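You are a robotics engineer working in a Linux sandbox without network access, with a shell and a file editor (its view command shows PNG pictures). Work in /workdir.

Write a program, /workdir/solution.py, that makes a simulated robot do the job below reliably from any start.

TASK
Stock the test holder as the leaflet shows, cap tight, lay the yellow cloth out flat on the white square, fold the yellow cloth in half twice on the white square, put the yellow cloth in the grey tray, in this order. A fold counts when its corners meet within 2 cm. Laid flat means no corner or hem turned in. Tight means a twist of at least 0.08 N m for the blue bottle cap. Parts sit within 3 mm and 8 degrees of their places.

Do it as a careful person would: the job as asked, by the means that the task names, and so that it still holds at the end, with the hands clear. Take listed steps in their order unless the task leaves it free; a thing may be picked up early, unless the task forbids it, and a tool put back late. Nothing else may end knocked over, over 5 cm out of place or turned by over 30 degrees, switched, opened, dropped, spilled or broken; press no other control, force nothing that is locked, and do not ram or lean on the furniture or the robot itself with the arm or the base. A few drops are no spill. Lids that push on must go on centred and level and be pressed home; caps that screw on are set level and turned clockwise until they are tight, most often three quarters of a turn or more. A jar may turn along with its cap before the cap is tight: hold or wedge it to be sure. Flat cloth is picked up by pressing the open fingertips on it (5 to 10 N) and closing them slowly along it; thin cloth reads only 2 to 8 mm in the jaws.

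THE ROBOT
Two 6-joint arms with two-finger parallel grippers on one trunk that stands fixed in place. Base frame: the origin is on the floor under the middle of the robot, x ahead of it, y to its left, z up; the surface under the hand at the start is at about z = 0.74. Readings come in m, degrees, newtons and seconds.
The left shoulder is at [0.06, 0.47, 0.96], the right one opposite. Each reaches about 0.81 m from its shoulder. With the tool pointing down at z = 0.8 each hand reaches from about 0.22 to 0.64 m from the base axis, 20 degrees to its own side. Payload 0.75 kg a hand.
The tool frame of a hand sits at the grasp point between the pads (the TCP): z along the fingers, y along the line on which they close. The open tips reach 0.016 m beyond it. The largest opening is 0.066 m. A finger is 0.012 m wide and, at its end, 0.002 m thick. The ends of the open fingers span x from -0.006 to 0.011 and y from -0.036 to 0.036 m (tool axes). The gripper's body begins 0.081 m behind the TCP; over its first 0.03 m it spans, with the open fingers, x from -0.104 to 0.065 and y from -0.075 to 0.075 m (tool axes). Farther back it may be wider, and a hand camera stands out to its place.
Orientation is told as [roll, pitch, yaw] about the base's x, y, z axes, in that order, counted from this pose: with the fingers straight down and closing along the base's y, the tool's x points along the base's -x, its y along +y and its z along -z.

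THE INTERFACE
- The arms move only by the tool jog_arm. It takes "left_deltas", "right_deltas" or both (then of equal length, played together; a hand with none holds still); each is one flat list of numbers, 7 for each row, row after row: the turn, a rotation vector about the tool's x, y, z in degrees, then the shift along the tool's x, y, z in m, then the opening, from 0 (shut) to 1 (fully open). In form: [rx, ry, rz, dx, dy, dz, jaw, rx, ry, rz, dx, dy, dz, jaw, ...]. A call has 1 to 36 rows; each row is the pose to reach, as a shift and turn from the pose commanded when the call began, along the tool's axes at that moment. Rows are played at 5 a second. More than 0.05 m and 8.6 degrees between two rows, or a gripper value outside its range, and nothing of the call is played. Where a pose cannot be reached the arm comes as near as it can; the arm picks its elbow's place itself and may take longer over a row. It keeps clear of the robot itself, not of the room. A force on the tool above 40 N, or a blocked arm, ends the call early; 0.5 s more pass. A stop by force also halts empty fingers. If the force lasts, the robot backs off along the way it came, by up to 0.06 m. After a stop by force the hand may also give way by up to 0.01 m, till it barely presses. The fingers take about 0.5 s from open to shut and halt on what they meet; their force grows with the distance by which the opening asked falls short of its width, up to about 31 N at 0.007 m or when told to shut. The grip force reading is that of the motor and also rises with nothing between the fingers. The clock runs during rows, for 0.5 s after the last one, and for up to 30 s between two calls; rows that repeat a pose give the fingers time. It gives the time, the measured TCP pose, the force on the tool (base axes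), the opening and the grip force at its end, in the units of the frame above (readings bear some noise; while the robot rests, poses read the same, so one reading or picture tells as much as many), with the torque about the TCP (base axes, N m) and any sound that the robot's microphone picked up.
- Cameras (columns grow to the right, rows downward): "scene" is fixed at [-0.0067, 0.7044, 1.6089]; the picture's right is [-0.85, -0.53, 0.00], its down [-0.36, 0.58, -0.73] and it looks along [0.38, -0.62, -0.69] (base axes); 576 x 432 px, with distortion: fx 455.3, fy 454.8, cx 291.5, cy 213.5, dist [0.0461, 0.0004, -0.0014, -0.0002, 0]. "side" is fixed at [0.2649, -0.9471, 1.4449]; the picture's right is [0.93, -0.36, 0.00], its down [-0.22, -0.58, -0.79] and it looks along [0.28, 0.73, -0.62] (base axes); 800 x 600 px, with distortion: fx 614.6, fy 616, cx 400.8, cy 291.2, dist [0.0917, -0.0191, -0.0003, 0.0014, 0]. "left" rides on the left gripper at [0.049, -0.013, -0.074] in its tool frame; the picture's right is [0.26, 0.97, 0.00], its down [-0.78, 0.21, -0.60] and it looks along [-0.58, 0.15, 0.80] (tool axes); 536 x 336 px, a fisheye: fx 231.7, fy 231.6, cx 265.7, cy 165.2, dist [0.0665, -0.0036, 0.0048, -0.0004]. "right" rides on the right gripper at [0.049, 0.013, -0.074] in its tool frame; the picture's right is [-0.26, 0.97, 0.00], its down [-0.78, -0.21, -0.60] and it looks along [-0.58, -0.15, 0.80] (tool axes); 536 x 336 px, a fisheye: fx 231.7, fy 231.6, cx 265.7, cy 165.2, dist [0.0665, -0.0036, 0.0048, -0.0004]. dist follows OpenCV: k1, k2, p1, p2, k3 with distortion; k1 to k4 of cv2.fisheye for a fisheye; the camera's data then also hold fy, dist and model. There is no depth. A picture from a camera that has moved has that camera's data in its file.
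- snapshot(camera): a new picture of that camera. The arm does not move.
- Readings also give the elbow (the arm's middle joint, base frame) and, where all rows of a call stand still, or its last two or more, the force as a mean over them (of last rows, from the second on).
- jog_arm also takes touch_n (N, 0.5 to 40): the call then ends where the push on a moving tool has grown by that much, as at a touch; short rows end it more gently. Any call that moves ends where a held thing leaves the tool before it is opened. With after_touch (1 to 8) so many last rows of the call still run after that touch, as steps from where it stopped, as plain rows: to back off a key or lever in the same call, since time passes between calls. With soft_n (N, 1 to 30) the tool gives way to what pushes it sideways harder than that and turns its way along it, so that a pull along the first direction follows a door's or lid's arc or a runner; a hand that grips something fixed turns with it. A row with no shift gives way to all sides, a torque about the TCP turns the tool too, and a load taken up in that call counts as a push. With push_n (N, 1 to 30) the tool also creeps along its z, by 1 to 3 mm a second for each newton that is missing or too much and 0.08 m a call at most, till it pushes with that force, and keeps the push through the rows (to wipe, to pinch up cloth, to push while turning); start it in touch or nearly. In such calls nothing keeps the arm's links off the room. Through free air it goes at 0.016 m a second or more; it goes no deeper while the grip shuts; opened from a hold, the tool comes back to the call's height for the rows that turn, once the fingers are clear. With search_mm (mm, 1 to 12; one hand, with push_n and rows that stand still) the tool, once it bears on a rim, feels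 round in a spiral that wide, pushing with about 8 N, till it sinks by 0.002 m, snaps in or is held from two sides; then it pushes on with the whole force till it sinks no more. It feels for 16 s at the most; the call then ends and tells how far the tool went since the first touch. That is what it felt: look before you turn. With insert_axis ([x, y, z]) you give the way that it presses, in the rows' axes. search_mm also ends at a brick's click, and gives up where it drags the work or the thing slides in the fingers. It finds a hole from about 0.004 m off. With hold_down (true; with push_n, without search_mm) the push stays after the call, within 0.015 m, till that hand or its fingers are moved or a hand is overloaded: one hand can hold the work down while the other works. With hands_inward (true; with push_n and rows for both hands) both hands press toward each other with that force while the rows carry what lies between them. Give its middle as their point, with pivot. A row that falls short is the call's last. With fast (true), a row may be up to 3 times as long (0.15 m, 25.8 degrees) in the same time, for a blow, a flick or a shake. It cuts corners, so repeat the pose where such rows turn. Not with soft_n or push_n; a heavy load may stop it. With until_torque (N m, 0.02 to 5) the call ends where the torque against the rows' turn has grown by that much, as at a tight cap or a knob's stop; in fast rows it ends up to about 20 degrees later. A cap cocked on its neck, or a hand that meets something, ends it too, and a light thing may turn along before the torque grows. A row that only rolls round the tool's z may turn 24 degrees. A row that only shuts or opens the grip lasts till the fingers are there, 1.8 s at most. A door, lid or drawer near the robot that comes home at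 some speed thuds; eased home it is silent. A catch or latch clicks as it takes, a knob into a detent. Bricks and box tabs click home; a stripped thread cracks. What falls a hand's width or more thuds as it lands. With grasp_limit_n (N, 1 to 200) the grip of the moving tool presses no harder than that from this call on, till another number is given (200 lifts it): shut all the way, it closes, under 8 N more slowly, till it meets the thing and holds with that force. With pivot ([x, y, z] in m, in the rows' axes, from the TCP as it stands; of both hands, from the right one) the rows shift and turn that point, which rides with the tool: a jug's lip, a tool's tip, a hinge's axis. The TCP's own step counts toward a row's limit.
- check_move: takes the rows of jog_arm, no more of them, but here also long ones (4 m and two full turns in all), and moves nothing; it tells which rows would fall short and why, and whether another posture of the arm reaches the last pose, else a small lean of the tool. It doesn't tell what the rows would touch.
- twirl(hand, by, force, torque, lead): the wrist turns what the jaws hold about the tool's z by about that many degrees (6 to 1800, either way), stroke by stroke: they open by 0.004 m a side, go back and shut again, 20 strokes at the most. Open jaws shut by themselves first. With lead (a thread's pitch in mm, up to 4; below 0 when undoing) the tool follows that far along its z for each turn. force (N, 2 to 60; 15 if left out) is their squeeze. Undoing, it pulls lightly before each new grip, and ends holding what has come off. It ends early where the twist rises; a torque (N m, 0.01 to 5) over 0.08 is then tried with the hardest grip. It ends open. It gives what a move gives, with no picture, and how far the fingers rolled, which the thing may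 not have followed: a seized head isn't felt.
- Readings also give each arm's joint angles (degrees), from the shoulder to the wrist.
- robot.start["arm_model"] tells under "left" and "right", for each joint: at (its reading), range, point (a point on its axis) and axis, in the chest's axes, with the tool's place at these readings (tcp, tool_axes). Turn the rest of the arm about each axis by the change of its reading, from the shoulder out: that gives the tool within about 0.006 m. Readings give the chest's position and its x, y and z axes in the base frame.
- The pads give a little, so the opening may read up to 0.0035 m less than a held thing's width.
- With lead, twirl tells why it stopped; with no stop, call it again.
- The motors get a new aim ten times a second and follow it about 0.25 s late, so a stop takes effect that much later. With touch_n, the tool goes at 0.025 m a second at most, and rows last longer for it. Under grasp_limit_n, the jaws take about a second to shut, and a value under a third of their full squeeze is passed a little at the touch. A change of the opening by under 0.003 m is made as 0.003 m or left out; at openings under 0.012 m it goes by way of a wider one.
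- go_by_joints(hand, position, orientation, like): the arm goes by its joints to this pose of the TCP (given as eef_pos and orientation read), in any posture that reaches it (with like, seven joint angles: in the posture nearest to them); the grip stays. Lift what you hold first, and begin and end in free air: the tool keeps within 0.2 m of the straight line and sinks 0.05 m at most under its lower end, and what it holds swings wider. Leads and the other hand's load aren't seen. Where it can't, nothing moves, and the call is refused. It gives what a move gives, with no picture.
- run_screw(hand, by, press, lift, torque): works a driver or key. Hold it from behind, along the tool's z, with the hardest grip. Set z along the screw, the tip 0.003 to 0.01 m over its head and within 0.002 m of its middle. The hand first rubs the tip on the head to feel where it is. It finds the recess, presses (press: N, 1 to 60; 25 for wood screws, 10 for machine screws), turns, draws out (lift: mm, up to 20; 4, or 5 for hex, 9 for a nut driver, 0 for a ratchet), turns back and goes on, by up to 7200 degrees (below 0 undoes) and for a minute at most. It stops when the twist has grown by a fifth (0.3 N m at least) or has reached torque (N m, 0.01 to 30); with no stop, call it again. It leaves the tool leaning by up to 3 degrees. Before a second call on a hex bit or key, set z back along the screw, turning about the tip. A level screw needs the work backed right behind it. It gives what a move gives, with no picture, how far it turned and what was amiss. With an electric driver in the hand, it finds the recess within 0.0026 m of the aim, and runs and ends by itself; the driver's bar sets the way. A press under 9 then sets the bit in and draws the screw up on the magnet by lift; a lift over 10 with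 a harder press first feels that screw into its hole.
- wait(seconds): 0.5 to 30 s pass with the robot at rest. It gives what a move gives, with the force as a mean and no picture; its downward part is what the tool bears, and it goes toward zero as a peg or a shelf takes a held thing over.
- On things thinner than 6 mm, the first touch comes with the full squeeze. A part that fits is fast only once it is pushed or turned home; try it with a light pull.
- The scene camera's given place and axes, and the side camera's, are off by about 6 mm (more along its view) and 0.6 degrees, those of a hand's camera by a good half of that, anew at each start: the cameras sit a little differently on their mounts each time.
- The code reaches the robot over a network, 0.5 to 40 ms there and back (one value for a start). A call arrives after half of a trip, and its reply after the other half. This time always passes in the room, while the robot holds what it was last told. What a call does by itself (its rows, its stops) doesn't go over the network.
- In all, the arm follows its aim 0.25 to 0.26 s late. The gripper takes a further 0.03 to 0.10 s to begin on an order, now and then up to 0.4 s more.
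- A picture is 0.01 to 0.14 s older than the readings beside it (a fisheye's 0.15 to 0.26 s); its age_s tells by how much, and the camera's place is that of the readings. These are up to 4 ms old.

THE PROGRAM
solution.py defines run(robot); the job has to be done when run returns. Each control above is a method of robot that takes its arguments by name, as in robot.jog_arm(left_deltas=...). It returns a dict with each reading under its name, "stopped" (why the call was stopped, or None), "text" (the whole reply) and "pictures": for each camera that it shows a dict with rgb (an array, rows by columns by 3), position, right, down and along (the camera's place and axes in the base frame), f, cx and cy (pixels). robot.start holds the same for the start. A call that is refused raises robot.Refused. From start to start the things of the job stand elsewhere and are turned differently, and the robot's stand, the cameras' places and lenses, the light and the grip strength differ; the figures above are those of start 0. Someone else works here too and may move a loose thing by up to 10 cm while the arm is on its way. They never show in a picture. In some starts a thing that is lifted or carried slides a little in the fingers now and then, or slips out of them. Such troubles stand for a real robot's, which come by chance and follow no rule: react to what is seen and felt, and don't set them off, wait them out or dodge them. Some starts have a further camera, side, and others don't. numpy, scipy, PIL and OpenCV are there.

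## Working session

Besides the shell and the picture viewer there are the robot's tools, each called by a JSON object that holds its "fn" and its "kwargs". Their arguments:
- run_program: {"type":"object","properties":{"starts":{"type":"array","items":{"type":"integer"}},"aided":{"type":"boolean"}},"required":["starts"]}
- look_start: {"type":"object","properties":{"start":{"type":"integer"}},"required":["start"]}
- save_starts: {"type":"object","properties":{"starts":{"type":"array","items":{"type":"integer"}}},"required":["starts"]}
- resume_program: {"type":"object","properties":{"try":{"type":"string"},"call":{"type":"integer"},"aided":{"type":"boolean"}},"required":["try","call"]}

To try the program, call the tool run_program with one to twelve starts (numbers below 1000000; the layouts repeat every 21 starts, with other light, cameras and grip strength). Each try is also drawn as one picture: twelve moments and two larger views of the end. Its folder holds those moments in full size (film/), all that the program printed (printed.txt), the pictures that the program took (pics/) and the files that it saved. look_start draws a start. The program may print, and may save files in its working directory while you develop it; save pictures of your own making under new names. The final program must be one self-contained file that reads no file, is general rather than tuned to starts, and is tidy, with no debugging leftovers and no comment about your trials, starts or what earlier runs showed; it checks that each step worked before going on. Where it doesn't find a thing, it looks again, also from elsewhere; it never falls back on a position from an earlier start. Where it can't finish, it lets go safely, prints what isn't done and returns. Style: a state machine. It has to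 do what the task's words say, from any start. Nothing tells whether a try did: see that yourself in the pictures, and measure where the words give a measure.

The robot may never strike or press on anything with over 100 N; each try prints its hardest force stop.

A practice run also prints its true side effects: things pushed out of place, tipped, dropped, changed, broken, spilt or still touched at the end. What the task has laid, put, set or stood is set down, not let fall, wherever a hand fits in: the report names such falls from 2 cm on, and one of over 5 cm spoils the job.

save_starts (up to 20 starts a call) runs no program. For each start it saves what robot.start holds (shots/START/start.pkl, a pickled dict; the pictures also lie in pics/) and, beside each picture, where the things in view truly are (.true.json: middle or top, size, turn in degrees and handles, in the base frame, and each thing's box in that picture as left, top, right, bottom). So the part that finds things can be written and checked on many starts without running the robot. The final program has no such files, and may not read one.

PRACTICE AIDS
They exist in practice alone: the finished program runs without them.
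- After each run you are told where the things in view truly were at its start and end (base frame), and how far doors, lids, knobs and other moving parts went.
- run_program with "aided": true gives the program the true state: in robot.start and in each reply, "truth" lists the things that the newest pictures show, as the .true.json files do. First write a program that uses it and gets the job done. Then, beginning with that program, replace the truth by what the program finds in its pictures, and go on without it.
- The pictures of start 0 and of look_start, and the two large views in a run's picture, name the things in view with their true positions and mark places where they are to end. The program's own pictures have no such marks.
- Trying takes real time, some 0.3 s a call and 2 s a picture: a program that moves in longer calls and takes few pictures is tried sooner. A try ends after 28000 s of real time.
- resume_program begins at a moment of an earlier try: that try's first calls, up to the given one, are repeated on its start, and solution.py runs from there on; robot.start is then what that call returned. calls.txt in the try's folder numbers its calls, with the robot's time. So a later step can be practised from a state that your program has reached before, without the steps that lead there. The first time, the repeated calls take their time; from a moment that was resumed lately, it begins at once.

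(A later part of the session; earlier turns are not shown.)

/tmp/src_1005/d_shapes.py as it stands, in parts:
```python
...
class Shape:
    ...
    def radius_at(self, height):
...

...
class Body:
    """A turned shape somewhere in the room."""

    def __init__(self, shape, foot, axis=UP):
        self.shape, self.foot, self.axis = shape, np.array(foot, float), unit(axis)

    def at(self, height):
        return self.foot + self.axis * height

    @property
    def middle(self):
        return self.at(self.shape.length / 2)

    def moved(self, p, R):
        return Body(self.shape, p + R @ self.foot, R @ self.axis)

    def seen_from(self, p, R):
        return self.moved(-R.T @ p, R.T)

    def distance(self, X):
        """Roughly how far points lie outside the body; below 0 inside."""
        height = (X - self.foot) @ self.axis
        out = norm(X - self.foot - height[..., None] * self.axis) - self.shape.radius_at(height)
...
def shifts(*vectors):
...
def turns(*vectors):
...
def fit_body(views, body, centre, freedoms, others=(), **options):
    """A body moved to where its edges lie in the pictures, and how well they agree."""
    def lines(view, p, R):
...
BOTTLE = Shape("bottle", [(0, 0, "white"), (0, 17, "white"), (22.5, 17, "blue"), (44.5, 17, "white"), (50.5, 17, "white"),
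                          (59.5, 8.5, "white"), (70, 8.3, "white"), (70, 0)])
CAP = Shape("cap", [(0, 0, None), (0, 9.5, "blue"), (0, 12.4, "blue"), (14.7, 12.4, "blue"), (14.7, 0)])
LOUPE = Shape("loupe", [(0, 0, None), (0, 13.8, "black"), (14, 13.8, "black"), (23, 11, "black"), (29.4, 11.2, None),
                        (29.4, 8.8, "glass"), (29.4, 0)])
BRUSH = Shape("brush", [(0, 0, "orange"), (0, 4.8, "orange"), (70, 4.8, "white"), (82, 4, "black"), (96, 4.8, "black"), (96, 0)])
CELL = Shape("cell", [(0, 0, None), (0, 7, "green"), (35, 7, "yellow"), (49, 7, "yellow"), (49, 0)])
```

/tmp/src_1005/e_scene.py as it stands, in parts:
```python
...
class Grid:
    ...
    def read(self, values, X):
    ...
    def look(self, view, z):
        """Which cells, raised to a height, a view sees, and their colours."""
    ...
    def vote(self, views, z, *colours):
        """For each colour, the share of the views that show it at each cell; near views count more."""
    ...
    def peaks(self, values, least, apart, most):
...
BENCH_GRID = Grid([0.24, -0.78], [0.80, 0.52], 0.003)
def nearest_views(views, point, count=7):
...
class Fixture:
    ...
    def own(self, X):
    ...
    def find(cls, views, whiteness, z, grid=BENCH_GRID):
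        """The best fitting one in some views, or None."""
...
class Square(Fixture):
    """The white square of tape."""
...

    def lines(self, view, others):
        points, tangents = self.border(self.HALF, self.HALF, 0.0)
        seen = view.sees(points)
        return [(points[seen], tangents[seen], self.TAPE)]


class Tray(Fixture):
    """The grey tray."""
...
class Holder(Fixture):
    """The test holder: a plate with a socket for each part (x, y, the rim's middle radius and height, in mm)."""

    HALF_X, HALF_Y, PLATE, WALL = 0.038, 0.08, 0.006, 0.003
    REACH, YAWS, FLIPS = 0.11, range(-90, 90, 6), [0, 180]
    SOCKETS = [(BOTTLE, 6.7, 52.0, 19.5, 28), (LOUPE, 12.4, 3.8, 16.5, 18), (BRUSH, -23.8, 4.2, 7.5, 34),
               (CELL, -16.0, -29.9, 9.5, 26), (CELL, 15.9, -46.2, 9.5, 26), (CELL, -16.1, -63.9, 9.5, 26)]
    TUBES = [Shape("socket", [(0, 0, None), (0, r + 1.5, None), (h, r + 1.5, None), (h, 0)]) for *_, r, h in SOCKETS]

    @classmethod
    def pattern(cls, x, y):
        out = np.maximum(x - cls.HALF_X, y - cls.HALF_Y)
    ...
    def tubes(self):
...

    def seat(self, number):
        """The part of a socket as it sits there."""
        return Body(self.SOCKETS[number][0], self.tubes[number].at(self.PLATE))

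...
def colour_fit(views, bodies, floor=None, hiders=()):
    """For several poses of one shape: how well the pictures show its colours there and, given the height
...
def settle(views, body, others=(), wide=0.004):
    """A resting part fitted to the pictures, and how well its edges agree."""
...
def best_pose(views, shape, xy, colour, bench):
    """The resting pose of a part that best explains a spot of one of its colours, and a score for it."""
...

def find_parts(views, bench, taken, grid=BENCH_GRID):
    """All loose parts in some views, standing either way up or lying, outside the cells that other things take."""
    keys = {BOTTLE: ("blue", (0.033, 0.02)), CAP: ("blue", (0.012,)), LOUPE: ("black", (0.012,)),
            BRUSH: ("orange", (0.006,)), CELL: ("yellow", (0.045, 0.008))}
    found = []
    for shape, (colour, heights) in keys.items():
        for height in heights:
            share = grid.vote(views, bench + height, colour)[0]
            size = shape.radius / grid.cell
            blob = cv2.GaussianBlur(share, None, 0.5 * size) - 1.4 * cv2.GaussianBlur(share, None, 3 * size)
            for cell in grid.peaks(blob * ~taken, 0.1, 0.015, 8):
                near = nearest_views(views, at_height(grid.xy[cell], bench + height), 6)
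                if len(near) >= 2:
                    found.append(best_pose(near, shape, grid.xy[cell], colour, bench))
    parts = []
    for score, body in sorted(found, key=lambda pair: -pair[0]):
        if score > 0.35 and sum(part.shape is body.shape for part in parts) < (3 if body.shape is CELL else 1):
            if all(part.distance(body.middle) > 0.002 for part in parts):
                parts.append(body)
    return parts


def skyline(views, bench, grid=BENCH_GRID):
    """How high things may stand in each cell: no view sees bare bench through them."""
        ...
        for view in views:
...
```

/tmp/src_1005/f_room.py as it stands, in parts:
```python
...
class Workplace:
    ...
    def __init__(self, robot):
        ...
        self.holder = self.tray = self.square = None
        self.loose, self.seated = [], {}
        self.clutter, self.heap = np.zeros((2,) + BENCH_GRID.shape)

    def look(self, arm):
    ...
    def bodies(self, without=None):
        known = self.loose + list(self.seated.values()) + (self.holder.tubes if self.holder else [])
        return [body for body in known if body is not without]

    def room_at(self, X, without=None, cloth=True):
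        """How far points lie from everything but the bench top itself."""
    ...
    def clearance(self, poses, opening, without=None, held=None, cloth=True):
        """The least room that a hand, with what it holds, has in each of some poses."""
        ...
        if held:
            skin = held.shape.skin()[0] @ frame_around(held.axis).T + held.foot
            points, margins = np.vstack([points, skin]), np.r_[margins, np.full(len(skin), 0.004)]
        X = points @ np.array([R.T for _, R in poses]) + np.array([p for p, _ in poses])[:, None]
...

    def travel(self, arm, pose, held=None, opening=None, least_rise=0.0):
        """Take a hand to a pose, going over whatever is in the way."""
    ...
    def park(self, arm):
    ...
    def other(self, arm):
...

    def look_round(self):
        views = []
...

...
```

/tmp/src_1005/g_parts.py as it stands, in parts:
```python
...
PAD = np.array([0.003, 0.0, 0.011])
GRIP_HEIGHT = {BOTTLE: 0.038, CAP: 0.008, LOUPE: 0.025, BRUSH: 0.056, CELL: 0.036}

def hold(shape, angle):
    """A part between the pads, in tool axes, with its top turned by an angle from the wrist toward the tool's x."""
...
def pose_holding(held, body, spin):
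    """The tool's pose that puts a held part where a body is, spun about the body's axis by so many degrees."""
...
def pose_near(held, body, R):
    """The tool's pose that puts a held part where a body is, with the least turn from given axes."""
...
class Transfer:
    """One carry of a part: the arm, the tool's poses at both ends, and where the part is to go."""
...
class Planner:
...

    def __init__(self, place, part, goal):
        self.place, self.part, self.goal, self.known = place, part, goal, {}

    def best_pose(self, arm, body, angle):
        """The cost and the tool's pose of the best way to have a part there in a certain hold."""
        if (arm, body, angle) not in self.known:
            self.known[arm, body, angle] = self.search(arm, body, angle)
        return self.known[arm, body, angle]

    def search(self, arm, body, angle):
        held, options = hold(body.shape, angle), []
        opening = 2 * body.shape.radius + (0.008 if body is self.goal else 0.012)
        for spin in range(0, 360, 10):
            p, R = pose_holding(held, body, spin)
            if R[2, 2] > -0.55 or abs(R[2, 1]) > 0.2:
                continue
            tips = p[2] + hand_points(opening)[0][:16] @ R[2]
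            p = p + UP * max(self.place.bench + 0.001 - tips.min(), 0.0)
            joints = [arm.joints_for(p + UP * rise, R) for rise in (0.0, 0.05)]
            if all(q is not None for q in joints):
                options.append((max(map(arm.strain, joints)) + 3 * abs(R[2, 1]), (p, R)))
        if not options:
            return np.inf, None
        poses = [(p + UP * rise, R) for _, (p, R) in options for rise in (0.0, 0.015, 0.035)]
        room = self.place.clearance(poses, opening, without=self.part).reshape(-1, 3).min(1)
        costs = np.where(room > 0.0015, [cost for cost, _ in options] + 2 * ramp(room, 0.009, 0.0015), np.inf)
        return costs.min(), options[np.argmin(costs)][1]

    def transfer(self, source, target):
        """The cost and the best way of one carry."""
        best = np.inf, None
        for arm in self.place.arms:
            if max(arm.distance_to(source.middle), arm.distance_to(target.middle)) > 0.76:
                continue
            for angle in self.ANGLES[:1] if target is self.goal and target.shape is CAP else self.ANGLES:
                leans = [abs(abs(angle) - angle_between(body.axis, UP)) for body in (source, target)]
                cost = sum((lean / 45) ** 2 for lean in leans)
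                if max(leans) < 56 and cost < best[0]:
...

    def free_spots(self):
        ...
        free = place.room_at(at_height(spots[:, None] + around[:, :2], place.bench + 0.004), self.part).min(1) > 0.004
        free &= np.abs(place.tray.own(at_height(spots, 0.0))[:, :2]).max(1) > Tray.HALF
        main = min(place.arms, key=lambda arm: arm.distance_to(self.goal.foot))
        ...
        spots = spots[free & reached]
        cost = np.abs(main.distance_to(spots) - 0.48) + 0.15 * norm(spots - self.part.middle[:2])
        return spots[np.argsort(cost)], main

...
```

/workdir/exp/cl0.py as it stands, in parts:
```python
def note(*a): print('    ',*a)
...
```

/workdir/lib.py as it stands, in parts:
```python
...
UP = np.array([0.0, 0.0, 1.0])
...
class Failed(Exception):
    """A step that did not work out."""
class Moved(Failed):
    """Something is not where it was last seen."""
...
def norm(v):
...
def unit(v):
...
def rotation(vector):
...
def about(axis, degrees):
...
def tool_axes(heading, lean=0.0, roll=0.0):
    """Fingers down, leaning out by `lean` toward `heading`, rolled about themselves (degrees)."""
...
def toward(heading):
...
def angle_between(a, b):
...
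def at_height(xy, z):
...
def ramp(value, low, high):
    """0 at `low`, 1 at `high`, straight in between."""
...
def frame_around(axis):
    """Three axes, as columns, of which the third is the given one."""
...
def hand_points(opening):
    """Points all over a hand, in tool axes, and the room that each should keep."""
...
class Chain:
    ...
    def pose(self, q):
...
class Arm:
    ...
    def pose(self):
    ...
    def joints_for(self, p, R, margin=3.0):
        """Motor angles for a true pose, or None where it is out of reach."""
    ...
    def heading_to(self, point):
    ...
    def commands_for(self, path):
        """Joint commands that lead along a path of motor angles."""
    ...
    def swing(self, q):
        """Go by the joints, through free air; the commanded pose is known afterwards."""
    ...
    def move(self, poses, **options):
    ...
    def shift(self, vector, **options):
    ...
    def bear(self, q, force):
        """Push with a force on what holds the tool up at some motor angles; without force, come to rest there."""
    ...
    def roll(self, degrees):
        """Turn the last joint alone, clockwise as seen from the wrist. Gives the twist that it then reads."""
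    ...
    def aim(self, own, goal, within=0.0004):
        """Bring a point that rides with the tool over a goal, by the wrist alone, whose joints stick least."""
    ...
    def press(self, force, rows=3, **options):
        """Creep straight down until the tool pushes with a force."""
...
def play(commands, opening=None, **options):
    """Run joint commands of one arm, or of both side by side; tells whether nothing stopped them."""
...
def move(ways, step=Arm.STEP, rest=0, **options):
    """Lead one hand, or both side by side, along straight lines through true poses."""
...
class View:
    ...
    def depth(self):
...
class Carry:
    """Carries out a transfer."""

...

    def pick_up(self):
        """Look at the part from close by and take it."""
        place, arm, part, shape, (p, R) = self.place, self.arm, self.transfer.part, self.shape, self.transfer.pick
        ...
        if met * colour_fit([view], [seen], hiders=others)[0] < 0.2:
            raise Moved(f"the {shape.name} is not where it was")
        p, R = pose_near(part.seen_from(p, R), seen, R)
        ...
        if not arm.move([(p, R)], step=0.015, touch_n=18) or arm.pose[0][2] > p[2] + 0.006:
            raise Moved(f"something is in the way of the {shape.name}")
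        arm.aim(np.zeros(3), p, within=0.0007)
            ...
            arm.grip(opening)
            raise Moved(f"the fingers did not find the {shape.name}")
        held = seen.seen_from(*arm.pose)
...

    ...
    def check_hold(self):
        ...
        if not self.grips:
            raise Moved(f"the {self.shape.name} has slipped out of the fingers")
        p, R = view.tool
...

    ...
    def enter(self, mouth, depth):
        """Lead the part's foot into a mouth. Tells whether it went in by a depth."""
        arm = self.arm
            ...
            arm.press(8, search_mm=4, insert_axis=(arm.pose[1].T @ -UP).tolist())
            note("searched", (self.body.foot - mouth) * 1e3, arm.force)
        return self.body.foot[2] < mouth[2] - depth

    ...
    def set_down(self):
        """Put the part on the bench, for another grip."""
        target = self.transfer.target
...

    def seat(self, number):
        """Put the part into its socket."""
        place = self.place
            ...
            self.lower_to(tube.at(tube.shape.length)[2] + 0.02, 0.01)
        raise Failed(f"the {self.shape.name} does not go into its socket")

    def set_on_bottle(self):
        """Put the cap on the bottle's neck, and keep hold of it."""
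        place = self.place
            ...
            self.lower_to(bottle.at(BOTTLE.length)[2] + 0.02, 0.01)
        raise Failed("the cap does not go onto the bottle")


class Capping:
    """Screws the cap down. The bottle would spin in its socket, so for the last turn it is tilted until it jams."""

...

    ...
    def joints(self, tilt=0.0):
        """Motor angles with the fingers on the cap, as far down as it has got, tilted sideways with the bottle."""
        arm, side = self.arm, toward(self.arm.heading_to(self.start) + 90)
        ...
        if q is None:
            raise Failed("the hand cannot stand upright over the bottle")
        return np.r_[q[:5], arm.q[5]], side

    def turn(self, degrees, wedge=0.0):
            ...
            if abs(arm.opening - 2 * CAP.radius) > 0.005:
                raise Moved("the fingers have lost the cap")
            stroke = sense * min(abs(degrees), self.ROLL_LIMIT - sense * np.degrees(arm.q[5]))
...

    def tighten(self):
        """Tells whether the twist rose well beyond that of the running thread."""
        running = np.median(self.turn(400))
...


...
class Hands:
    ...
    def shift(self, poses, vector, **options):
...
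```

View /workdir/view/a.png

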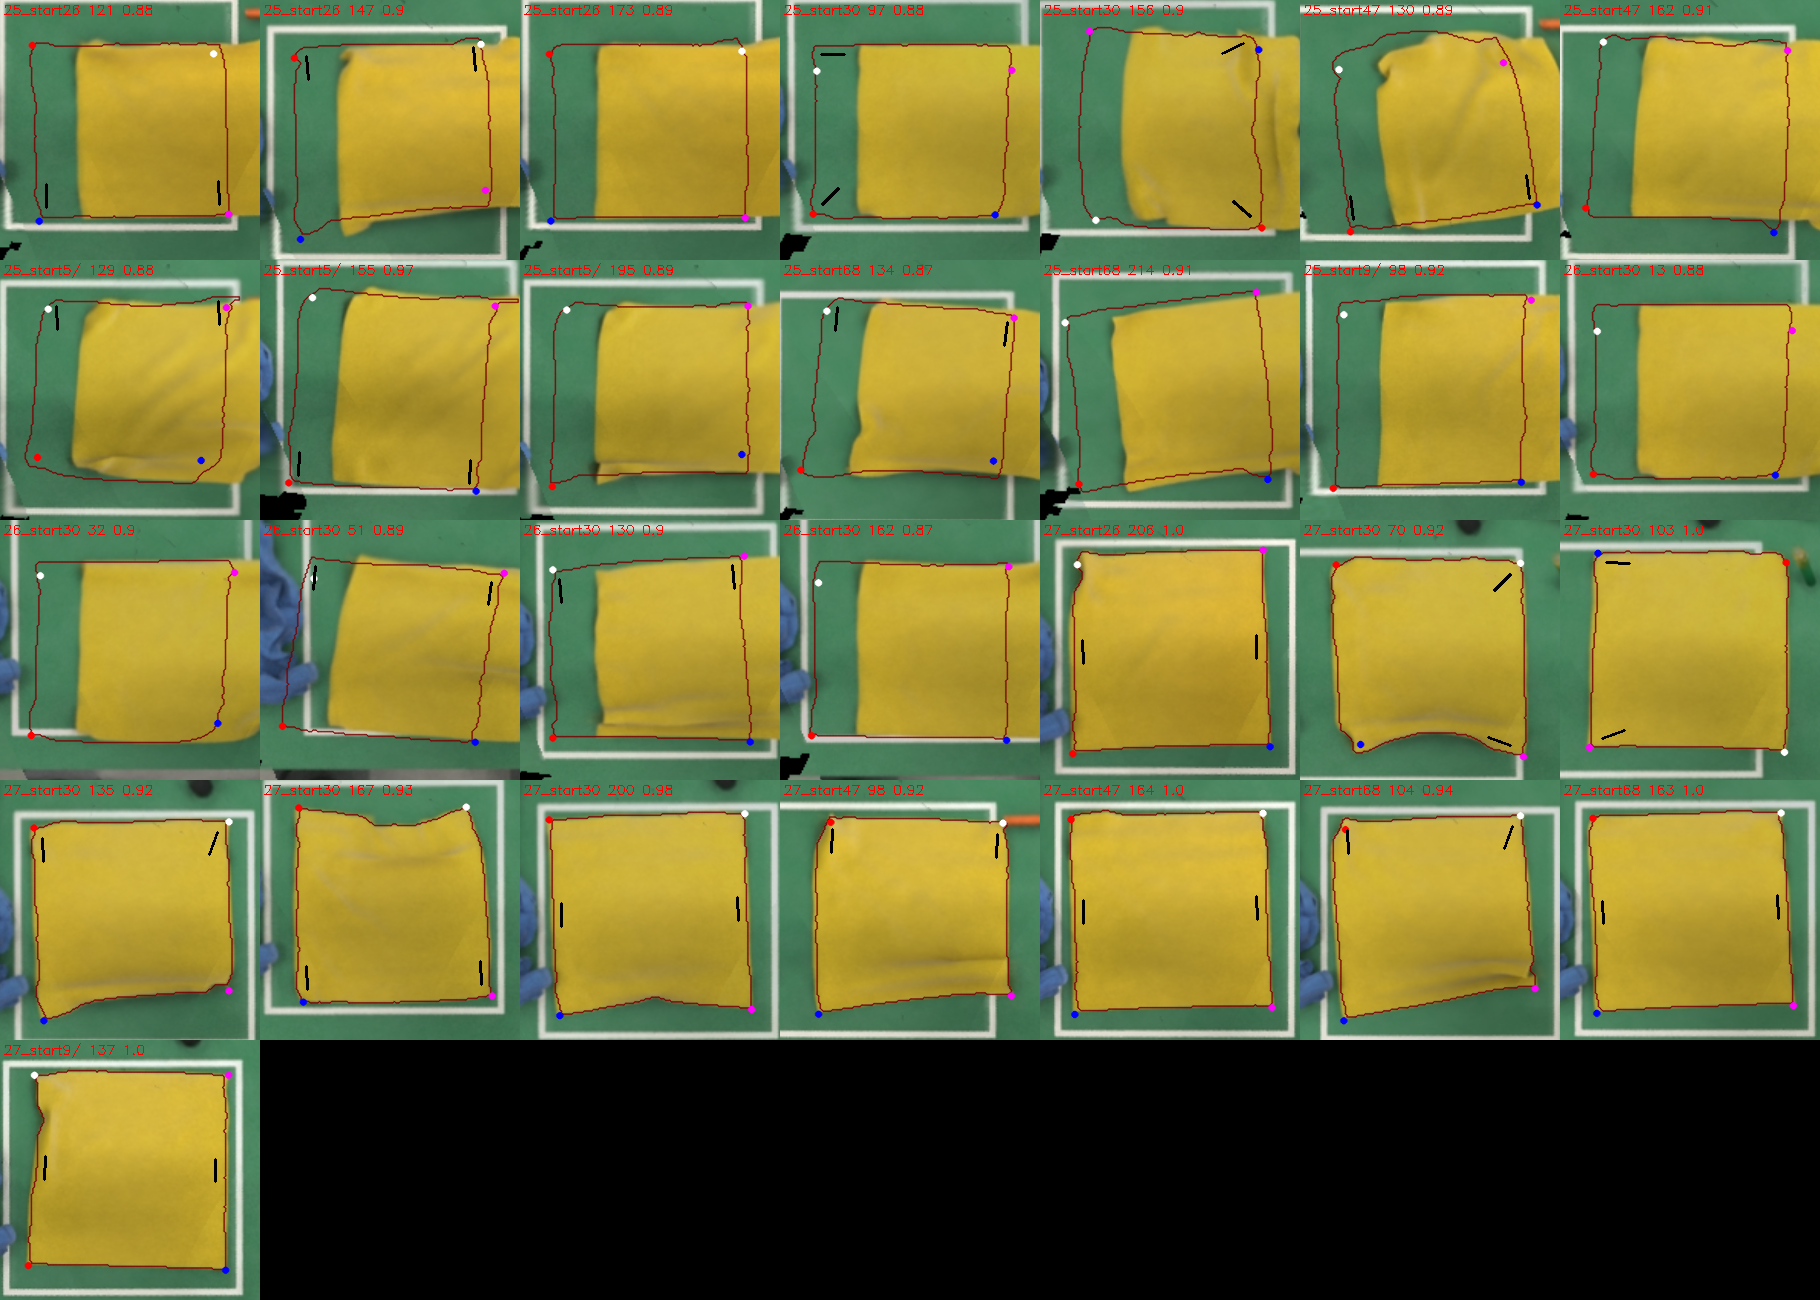

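```bash
cd /workdir && cp -r src /tmp/src_before_job && python3 - <<'E'
import re
def sub(path,old,new,count=1):
    s=open(path).read(); assert old in s,(path,old[:60]); open(path,'w').write(s.replace(old,new,count))
def cut(path,start,end,new):
    s=open(path).read(); i=s.index(start); j=s.index(end,i) if end else len(s); open(path,'w').write(s[:i]+new+s[j:])

# ---- scene
p='src/e_scene.py'
cut(p,'    def seat(self, number):','    def lines(self, view, others):\n        tubes','''    def stock(self):
        """The parts as they sit when the holder is stocked, in the leaflet's order."""
        bottle, *others = [Body(socket[0], tube.at(self.PLATE)) for socket, tube in zip(self.SOCKETS, self.tubes)]
        return [bottle, Body(CAP, bottle.at(self.CAP_HEIGHT)), *others]

    def tube_at(self, point):
        return min(self.tubes, key=lambda tube: norm((tube.foot - point)[:2]))

''')
sub(p,'HALF_X, HALF_Y, PLATE, WALL = 0.038, 0.08, 0.006, 0.003','HALF_X, HALF_Y, PLATE, WALL, CAP_HEIGHT = 0.038, 0.08, 0.006, 0.003, 0.0615')
cut(p,'def find_parts(','def skyline(','''def any_pose(views, shape, spot, colour, others):
    """The pose, however tilted, in which a part best explains a spot of one of its colours, and a score for it."""
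    points, _, colours = shape.skin()
    marks = points[colours == colour, 2]
    axes = [toward(heading) * np.sin(np.radians(tilt)) + UP * np.cos(np.radians(tilt))
            for tilt in range(0, 181, 18) for heading in np.linspace(0, 360, 2 + int(22 * np.sin(np.radians(tilt))))[1:]]
    poses = [Body(shape, spot - axis * mark, axis) for axis in axes for mark in np.linspace(marks.min(), marks.max(), 4)]
    random, starts, results = np.random.default_rng(0), [], []
    for k in np.argsort(-colour_fit(views, poses)):
        if len(starts) < 5 and all(angle_between(poses[k].axis, start.axis) > 40 for start in starts):
            starts.append(poses[k])
    for body in starts:
        for size in (1.0, 0.7, 0.4):
            changes = zip(random.normal(0, 0.004 * size, (80, 3)), unit(body.axis + random.normal(0, 0.007 * size / shape.length, (80, 3))))
            poses = [body] + [Body(shape, body.middle + shift - axis * shape.length / 2, axis) for shift, axis in changes]
            body = poses[np.argmax(colour_fit(views, poses))]
        for _ in range(2):
            freedoms = shifts(*np.eye(3) * 0.003) + turns(*frame_around(body.axis).T[:2] * 0.3 / shape.length)
            body, met = fit_body(views, body, body.middle, freedoms, others)
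        results.append((met * colour_fit(views, [body], hiders=others)[0], body))
    return max(results, key=lambda pair: pair[0])


def colour_spots(views, shape, colour, z, free, grid=BENCH_GRID):
    """Where a colour shows at some height in a patch of about a part's size: how clearly, and the place."""
    share, size = grid.vote(views, z, colour)[0], shape.radius / grid.cell
    blob = cv2.GaussianBlur(share, None, 0.5 * size) - 1.4 * cv2.GaussianBlur(share, None, 3 * size)
    spots = [(blob[cell], at_height(grid.xy[cell], z)) for cell in grid.peaks(blob * free, 0.1, 0.015, 8)]
    return [(strength, spot) for strength, spot in spots if len(nearest_views(views, spot)) >= 2]


def distinct(found, wanted, known):
    """The best of some scored parts, as many of each shape as are wanted, that take no room of known ones."""
    parts = []
    for score, body in sorted(found, key=lambda pair: -pair[0]):
        if score > 0.35 and sum(part.shape is body.shape for part in parts) < wanted.count(body.shape):
            if all(part.distance(body.middle) > 0.002 for part in parts + known):
                parts.append(body)
    return parts


def find_parts(views, bench, free, wanted):
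    """The wanted parts that stand either way up or lie on the bench, in the cells that other things leave free."""
    keys = {BOTTLE: ("blue", (0.033, 0.02)), CAP: ("blue", (0.012,)), LOUPE: ("black", (0.012,)),
            BRUSH: ("orange", (0.006,)), CELL: ("yellow", (0.045, 0.008))}
    found = [best_pose(nearest_views(views, spot, 6), shape, spot, colour, bench)
             for shape, (colour, heights) in keys.items() if shape in wanted
             for height in heights for _, spot in colour_spots(views, shape, colour, bench + height, free)]
    return distinct(found, wanted, [])


def find_strays(views, bench, free, wanted, known):
    """The wanted parts that have come to rest on or against other things."""
    found = []
    for shape, colour in {BOTTLE: "blue", CAP: "blue", LOUPE: "black", BRUSH: "orange", CELL: "green"}.items():
        spots, tried = [], []
        for height in np.arange(0.006, 0.06, 0.008) if shape in wanted else []:
            spots += colour_spots(views, shape, colour, bench + height, free)
        for _, spot in sorted(spots, key=lambda pair: -pair[0]):
            if len(tried) < 4 and all(norm(spot - other) > 0.03 for other in tried):
                if all(part.distance(spot) > 0.005 for part in known if part.shape.name != "socket"):
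                    tried.append(spot)
                    found.append(any_pose(nearest_views(views, spot, 5), shape, spot, colour, known))
    return distinct(found, wanted, [part for part in known if part.shape.name != "socket"])


''')

# ---- room
p='src/f_room.py'
sub(p,'''        self.loose, self.seated = [], {}
        self.clutter, self.heap = np.zeros((2,) + BENCH_GRID.shape)
''','''        self.goals, self.seated, self.loose = [], [], []
        self.clutter, self.heap, self.bare = np.zeros((3,) + BENCH_GRID.shape)
''')
sub(p,'self.loose + list(self.seated.values()) + (','self.loose + self.seated + (')
cut(p,'    def look_round(self):',None,'''    def look_round(self, shift):
        """Views from all the places to look from, each shifted a little where the arm can do that."""
        views = []
        for arm in self.arms:
            self.park(self.other(arm))
            for x, y, z, *angles in self.SURVEY[arm.hand]:
                p, R = np.array([x, y, z]), tool_axes(*angles)
                self.travel(arm, (p if arm.joints_for(p + shift, R) is None else p + shift, R), opening=arm.MAX_OPENING)
                views.append(self.look(arm))
        return views

    def calibrate(self, views):
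        before = self.estimate.x, self.estimate.cov
        if np.median(calibrate(self.estimate, views)) < 15:
            self.estimate.x, self.estimate.cov = before
            raise Failed("the pictures have too little in common to calibrate the arms")
        for arm in self.arms:
            arm.offsets = self.estimate[arm.hand + " joints"]
        for view in views:
            del view.depth
        self.calibrated = True

    def find_fixtures(self, views):
        whiteness = BENCH_GRID.vote(views, self.bench + 0.012, "white")[0]
        self.holder = self.holder or Holder.find(views, whiteness, self.bench)
        self.square = self.square or Square.find(views, BENCH_GRID.vote(views, self.bench, "white")[0], self.bench)
        self.tray = Tray.find(views, whiteness, self.bench)
        if not (self.holder and self.square and self.tray):
            raise Failed("the holder, the square or the tray is not to be seen")
        self.bench = (self.holder.origin[2] + self.square.origin[2]) / 2
        self.goals = self.goals or self.holder.stock()

    def sits(self, views, goal):
        """Whether some views show a part in its place."""
        near = nearest_views(views, goal.at(goal.shape.length), 5)
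        others = self.holder.tubes + [body for body in self.seated if body is not goal]
        seen, met = fit_body(near, goal, goal.middle, shifts(*np.diag([0.002, 0.002, 0.002])), others)
        colour = colour_fit(near, [seen], hiders=others)[0]
        note("sits", goal.shape.name, round(met, 2), round(colour, 2), (seen.foot - goal.foot) * 1e3)
        return met > 0.35 and colour > 0.5 and norm((seen.foot - goal.foot)[:2]) < 0.0035 and seen.foot[2] < goal.foot[2] + 0.007

    def map_bench(self, views):
        """Note what stands where, apart from the parts and the fixtures. Gives the cells in which parts may be."""
        grid, floor = BENCH_GRID, at_height(BENCH_GRID.xy, self.bench)
        heights = skyline(views, self.bench)
        yellow, blue = grid.vote(views, self.bench + 0.01, "yellow", "blue")
        cloth = ndimage.binary_opening(yellow > 0.6, np.ones((5, 5)))
        blue = ndimage.binary_opening(ndimage.binary_closing(blue > 0.4, iterations=2), np.ones((13, 13)))
        in_tray = np.abs(self.tray.own(floor)[..., :2]).max(-1) < Tray.HALF + 0.004
        modelled = ndimage.binary_dilation((self.holder.distance(floor) < 0.004) | in_tray | cloth, iterations=6)
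        large = ndimage.binary_opening(heights > 0.01, np.ones((15, 15)))
        large = ndimage.binary_dilation(large & ~modelled, iterations=2)
        self.clutter = ndimage.maximum_filter(heights * large * ~modelled, 3)
        self.heap = heights * ndimage.binary_dilation(cloth, iterations=1)
        self.bare = ndimage.binary_closing(grid.vote(views, self.bench, "bench")[0] > 0.5, np.ones((7, 7)))

        # Blue cloth beside the square hides its own flanks; it is a low heap that rises from its edge.
        beyond = np.abs(self.square.own(floor)[..., :2]).max(-1) - Square.HALF
        heap = ndimage.binary_propagation(blue & (beyond < 0.08), mask=blue)
        around = ndimage.distance_transform_edt(~heap) * grid.cell < 0.1 * heap.any()
        self.clutter[around] = np.minimum(self.clutter, np.clip(1.5 * (beyond - 0.01), 0, 0.06))[around]
        return ~large & ~ndimage.binary_dilation(blue, iterations=3)

    def take_stock(self, views):
        """Find the parts: those in their places, those on the bench, and any that have strayed."""
        free = self.map_bench(views)
        self.seated = [goal for goal in self.goals if self.sits(views, goal)]
        wanted = [goal.shape for goal in self.goals if goal not in self.seated]
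        on_holder = self.holder.distance(at_height(BENCH_GRID.xy, self.bench)) < 0.004
        self.loose = find_parts(views, self.bench, free & ~on_holder, wanted)
        for part in self.loose:
            wanted.remove(part.shape)
        self.loose += find_strays(views, self.bench, free, wanted, self.bodies())
''')

# ---- parts
p='src/g_parts.py'
sub(p,'LOUPE: 0.025','LOUPE: 0.028')
cut(p,'    def best_pose(self, arm, body, angle):','    def transfer(self, source','''    def best_pose(self, arm, body, angle):
        """The cost and the tool's pose of the best way to have a part there in a certain hold.
        The closing fingers swing a lying brush into line, so it may be taken askew."""
        if (arm, body, angle) not in self.known:
            best = np.inf, None
            for askew in (0, 20, -20, 35, -35) if body is self.part and body.shape is BRUSH else (0,):
                if best[0] > abs(askew) / 12:
                    best = min(best, self.search(arm, body, angle, askew), key=lambda option: option[0])
            self.known[arm, body, angle] = best
        return self.known[arm, body, angle]

    def search(self, arm, body, angle, askew):
        held, options, grip = hold(body.shape, angle), [], body.at(GRIP_HEIGHT[body.shape])
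        opening = 2 * body.shape.radius + (0.008 if body is self.goal else 0.012 + 0.0003 * abs(askew))
        swung = body.moved(grip - about("z", askew) @ grip, about("z", askew))
        for spin in range(0, 360, 10):
            p, R = pose_holding(held, swung, spin)
            if R[2, 2] > -0.55 or abs(R[2, 1]) > 0.2:
                continue
            tips = p[2] + hand_points(opening)[0][:16] @ R[2]
            p = p + UP * max(self.place.bench + 0.001 - tips.min(), 0.0)
            joints = [arm.joints_for(p + UP * rise, R) for rise in (0.0, 0.05)]
            if all(q is not None for q in joints):
                options.append((max(map(arm.strain, joints)) + 3 * abs(R[2, 1]) + abs(askew) / 12, (p, R)))
        if not options or askew and self.place.room_at(swung.skin, self.part, cloth=False).min() < 0.002:
            return np.inf, None
        poses = [(p + UP * rise, R) for _, (p, R) in options for rise in (0.0, 0.015, 0.035)]
        room = self.place.clearance(poses, opening, without=self.part, cloth=self.spare_cloth).reshape(-1, 3).min(1)
        costs = np.where(room > 0.0015, [cost for cost, _ in options] + 2 * ramp(room, 0.009, 0.0015), np.inf)
        return costs.min(), options[np.argmin(costs)][1]

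''')
sub(p,'''    def __init__(self, place, part, goal):
        self.place, self.part, self.goal, self.known = place, part, goal, {}
''','''    def __init__(self, place, part, goal, spare_cloth=True):
        self.place, self.part, self.goal, self.spare_cloth, self.known = place, part, goal, spare_cloth, {}
''')
sub(p,'cost = sum((lean / 45) ** 2 for lean in leans)','cost = sum((lean / 45) ** 2 for lean in leans) + 0.3 * (angle < 0)')
sub(p,'''        free &= np.abs(place.tray''','''        free &= BENCH_GRID.read(place.bare, spots[:, None] + around[:24, :2]).min(1) > 0.5
        free &= np.abs(place.tray''')
sub(p,"+ 0.15 * norm(spots - self.part.middle[:2])","+ 0.15 * norm(spots - self.part.middle[:2]) + 0.04 * (spots[:, 0] < 0.34)")

p='src/d_shapes.py'
sub(p,'''    def moved(self, p, R):
        return Body(''','''    @property
    def skin(self):
        return self.shape.skin()[0] @ frame_around(self.axis).T + self.foot

    def moved(self, p, R):
        return Body(''')
sub('src/f_room.py','''            skin = held.shape.skin()[0] @ frame_around(held.axis).T + held.foot
            points, margins = np.vstack([points, skin]), np.r_[margins, np.full(len(skin), 0.004)]''','''            points, margins = np.vstack([points, held.skin]), np.r_[margins, np.full(len(held.skin), 0.004)]''')
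E
cat > src/h_stock.py <<'E'


class Carry:
    """Carries out a transfer."""

    def __init__(self, place, transfer):
        self.place, self.transfer, self.arm, self.shape = place, transfer, transfer.arm, transfer.part.shape
        self.held = None

    def pick_up(self):
        """Look at the part from close by and take it."""
        place, arm, part, shape, (p, R) = self.place, self.arm, self.transfer.part, self.shape, self.transfer.pick
        opening = 2 * shape.radius + 0.012 + 0.017 * abs(part.axis @ R[:, 1])
        top = max(part.at(0)[2], part.at(shape.length)[2]) + shape.radius * (abs(part.axis[2]) < 0.5)
        rise = min(max(top + 0.028 - p[2], 0.04), 0.05)
        place.park(place.other(arm))
        place.travel(arm, (p + UP * rise, R), opening=max(opening, 0.04))
        view, others = place.look(arm), place.bodies(without=part)
        seen, met = settle([view], part, others)
        note("pick", round(met, 2), colour_fit([view], [seen], hiders=others), (seen.middle - part.middle) * 1e3)
        if met * colour_fit([view], [seen], hiders=others)[0] < 0.2:
            raise Moved(f"the {shape.name} is not where it was")
        p, R = pose_near(part.seen_from(p, R), seen, R)
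        arm.move([(p + UP * rise * 0.6, R)], opening=opening)
        if not arm.move([(p, R)], step=0.015, touch_n=18) or arm.pose[0][2] > p[2] + 0.006:
            raise Moved(f"something is in the way of the {shape.name}")
        if abs(arm.pose[0][2] - p[2]) > 0.0015:
            play({arm: arm.commands_for([arm.joints_for(p, R, margin=-9.0)])})
        if norm((arm.pose[0] - p)[:2]) > 0.0015:
            arm.aim(np.zeros(3), p, within=0.001)
        arm.grip(0.0, rows=3)
        place.loose.remove(part)
        note("gripped", (arm.pose[0] - p) * 1e3, arm.opening)
        if not self.grips:
            raise Moved(f"the fingers did not find the {shape.name}")
        held = seen.seen_from(*arm.pose)
        height, axis = (PAD - held.foot) @ held.axis, unit(held.axis * [1, 0, 1])
        self.held = Body(shape, held.at(height) * [1, 0, 1] - axis * height, axis)

    @property
    def grips(self):
        width = 2 * self.shape.radius_at(GRIP_HEIGHT[self.shape] - 0.004)
        return width - 0.007 < self.arm.opening < 2 * self.shape.radius + 0.004

    @property
    def body(self):
        return self.held.moved(*self.arm.pose)

    def check_grip(self):
        if not self.grips:
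            self.held = None
            raise Moved(f"the {self.shape.name} has slipped out of the fingers")

    def check_hold(self, doubt):
        """See how the part lies in the hand; in doubt, or if it is not as expected, look how it has slid."""
        view = self.place.look(self.arm)
        self.check_grip()
        p, R = view.tool
        pad = p + R @ PAD

        def fit(slide, turn):
            swung = rotation(R[:, 1] * np.radians(turn))
            guess = self.held.moved(p, R).moved(pad - swung @ pad - UP * slide, swung)
            freedoms = shifts(R[:, 0] * 0.002, R[:, 1] * 0.0005, R[:, 2] * 0.002) + turns(R[:, 1] * 1.5, R[:, 0] * 0.7)
            seen, met = fit_body([view], guess, pad, freedoms, reaches=(0.004, 0.002, 0.001, 0.0006))
            return met * colour_fit([view], [seen])[0], seen

        score, seen = fit(0.0, 0)
        note("hold", round(score, 2), (seen.seen_from(p, R).foot - self.held.foot) * 1e3, round(angle_between(seen.axis, R @ self.held.axis), 1))
        if doubt or score < 0.3:
            best = max(itertools.starmap(fit, itertools.product((0.0, 0.004, 0.008, 0.013), (0, 7, -7, 15, -15))), key=lambda pair: pair[0])
            note("slid?", round(best[0], 2), (best[1].seen_from(p, R).foot - self.held.foot) * 1e3, round(angle_between(best[1].axis, R @ self.held.axis), 1))
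            if best[0] > max(1.4 * score, 0.35):
                score, seen = best
        if score > 0.2:
            self.held = seen.seen_from(p, R)
        return view

    def over(self, point, height):
        return pose_near(self.held, Body(self.shape, point + UP * height, self.transfer.target.axis), self.transfer.place[1])

    def bring_over(self, point, doubt=False):
        try:
            self.place.travel(self.arm, self.over(point, 0.016), held=self.held, least_rise=0.02)
        finally:
            self.check_grip()
        return self.check_hold(doubt)

    def lower_to(self, height, step):
        self.arm.shift(UP * (height - self.body.foot[2]), step=step)

    def enter(self, mouth, depth):
        """Lead the part's foot into a mouth. Tells whether it went in by a depth."""
        arm = self.arm
        arm.move([self.over(mouth, 0.006)], step=0.005)
        arm.aim(self.held.foot, mouth)
        self.lower_to(mouth[2] - depth - 0.003, 0.004)
        note("enter", (self.body.foot - mouth) * 1e3, arm.force)
        if self.body.foot[2] > mouth[2] - depth:
            arm.press(8, search_mm=4, insert_axis=(arm.pose[1].T @ -UP).tolist())
            note("searched", (self.body.foot - mouth) * 1e3, arm.force)
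        self.check_grip()
        return self.body.foot[2] < mouth[2] - depth and norm((self.body.foot - mouth)[:2]) < 0.005

    def let_go(self):
        arm = self.arm
        if arm.astray:
            arm.swing(arm.q)
        arm.bear(arm.q, np.zeros(3))
        arm.grip(2 * self.shape.radius + 0.008, rows=2)
        self.held = None
        arm.shift(UP * 0.05, step=0.02)

    def set_down(self):
        """Put the part on the bench, for another grip."""
        target = self.transfer.target
        self.bring_over(target.foot)
        self.arm.move([self.over(target.foot, 0.006), self.over(target.foot, -0.002)], step=0.005)
        self.let_go()
        self.place.loose.append(target)

    def put_back(self):
        """Put the part down where it came from."""
        transfer = self.transfer
        self.transfer = Transfer(self.arm, transfer.part, transfer.part, transfer.pick, transfer.pick)
        self.set_down()

    def seat(self):
        """Put the part into its socket."""
        place, goal = self.place, self.transfer.target
        for attempt in range(3):
            tube = place.holder.tube_at(goal.foot)
            view = self.bring_over(tube.at(tube.shape.length), doubt=attempt > 0)
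            holder, _ = place.holder.fit([view], shifts(*np.diag([0.002, 0.002, 0.0005])) + turns(UP * 0.3),
                                         others=[*place.seated, self.held.moved(*view.tool)], reaches=(0.003, 0.0015, 0.001))
            tube = holder.tube_at(goal.foot)
            if self.enter(tube.at(tube.shape.length), 0.003):
                self.lower_to(tube.at(Holder.PLATE)[2] - 0.002, 0.008)
                note("home", (self.body.foot - tube.at(Holder.PLATE)) * 1e3, self.arm.force)
                if self.body.foot[2] < tube.at(Holder.PLATE)[2] + 0.008:
                    return self.let_go()
            self.lower_to(tube.at(tube.shape.length)[2] + 0.02, 0.01)
        raise Failed(f"the {self.shape.name} does not go into its socket")

    def set_on_bottle(self):
        """Put the cap on the bottle's neck, and keep hold of it."""
        place = self.place
        for attempt in range(3):
            bottle = place.goals[0]
            view = self.bring_over(bottle.at(BOTTLE.length), doubt=attempt > 0)
            bottle, _ = fit_body([view], bottle, bottle.at(BOTTLE.length), shifts(*np.diag([0.002, 0.002, 0.0005])),
                                 others=[self.held.moved(*view.tool), place.holder.tubes[0]], reaches=(0.003, 0.0015, 0.001))
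            if self.enter(bottle.at(BOTTLE.length), 0.002):
                return
            self.lower_to(bottle.at(BOTTLE.length)[2] + 0.02, 0.01)
        raise Failed("the cap does not go onto the bottle")


class Capping:
    """Screws the cap down. The bottle would spin in its socket, so for the last turn it is tilted until it jams."""

    PITCH, THREAD = 0.003, 530
    ROLL_LIMIT, JAM_TILT, TIGHT = 160, 5.5, 0.12

    def __init__(self, place, arm):
        self.place, self.arm, self.turned = place, arm, 0.0
        if arm.astray:
            arm.swing(arm.q)
        arm.bear(arm.q, -UP * 3)
        self.start = arm.pose[0]

    def joints(self, tilt=0.0):
        """Motor angles with the fingers on the cap, as far down as it has got, tilted sideways with the bottle."""
        arm, side = self.arm, toward(self.arm.heading_to(self.start) + 90)
        p = self.start - UP * self.PITCH * min(self.turned, self.THREAD) / 360
        pivot, swung = at_height(p, self.place.bench + 0.017), rotation(np.cross(UP, side) * np.radians(tilt))
        q = arm.joints_for(pivot + swung @ (p - pivot), swung @ tool_axes(arm.heading_to(p)), margin=0.0)
        if q is None:
            raise Failed("the hand cannot stand upright over the bottle")
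        return np.r_[q[:5], arm.q[5]], side

    @property
    def roll_left(self):
        return self.ROLL_LIMIT - np.degrees(self.arm.q[5])

    def new_grip(self):
        arm = self.arm
        arm.grip(2 * CAP.radius + 0.01)
        arm.roll(self.roll_left - 2 * self.ROLL_LIMIT)
        play({arm: arm.commands_for([self.joints()[0]])})
        arm.grip(0.0, rows=2)

    def turn(self, degrees):
        """Turn the cap a little further. Gives the twist that is then read."""
        twist = self.arm.roll(degrees)
        self.turned += degrees
        if abs(self.arm.opening - 2 * CAP.radius) > 0.005:
            raise Moved("the fingers have lost the cap")
        return twist

    def stroke(self, degrees, wedge=0.0, enough=np.inf):
        """Turn the cap with one grip, wedged by a sideways force if one is given, until the twist is enough.
        Gives the twists that were read."""
        q, side = self.joints(self.JAM_TILT if wedge else 0.0)
        self.arm.bear(q, side * wedge - UP * 4)
        count, twists = int(np.ceil(degrees / (25 if wedge else 80))), []
        while len(twists) < count and sum(twists[-4:-1]) / 3 < enough:
            twists.append(self.turn(degrees / count))
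        self.arm.bear(self.joints()[0], np.zeros(3))
        note("twist", wedge, round(self.turned), np.round(twists, 2), (self.arm.pose[0] - self.start) * 1e3, self.arm.opening)
        return twists

    def tighten(self):
        """Tells whether the twist rose well beyond that of the running thread."""
        twists = []
        while self.turned < 390:
            if self.roll_left < 60:
                self.new_grip()
            twists += self.stroke(min(400 - self.turned, self.roll_left))
        enough = np.clip(np.median(twists), 0.09, 0.13) + self.TIGHT
        for wedge in (6, 7, 9):
            self.new_grip()
            twists = self.stroke(self.roll_left, wedge, enough)
            if max(sum(twists[-4:-1]), sum(twists[-3:])) / 3 >= enough:
                return True
        return False
E
python3 tools/build.py && python3 -c "import lib"
```

```text
(no output)
```

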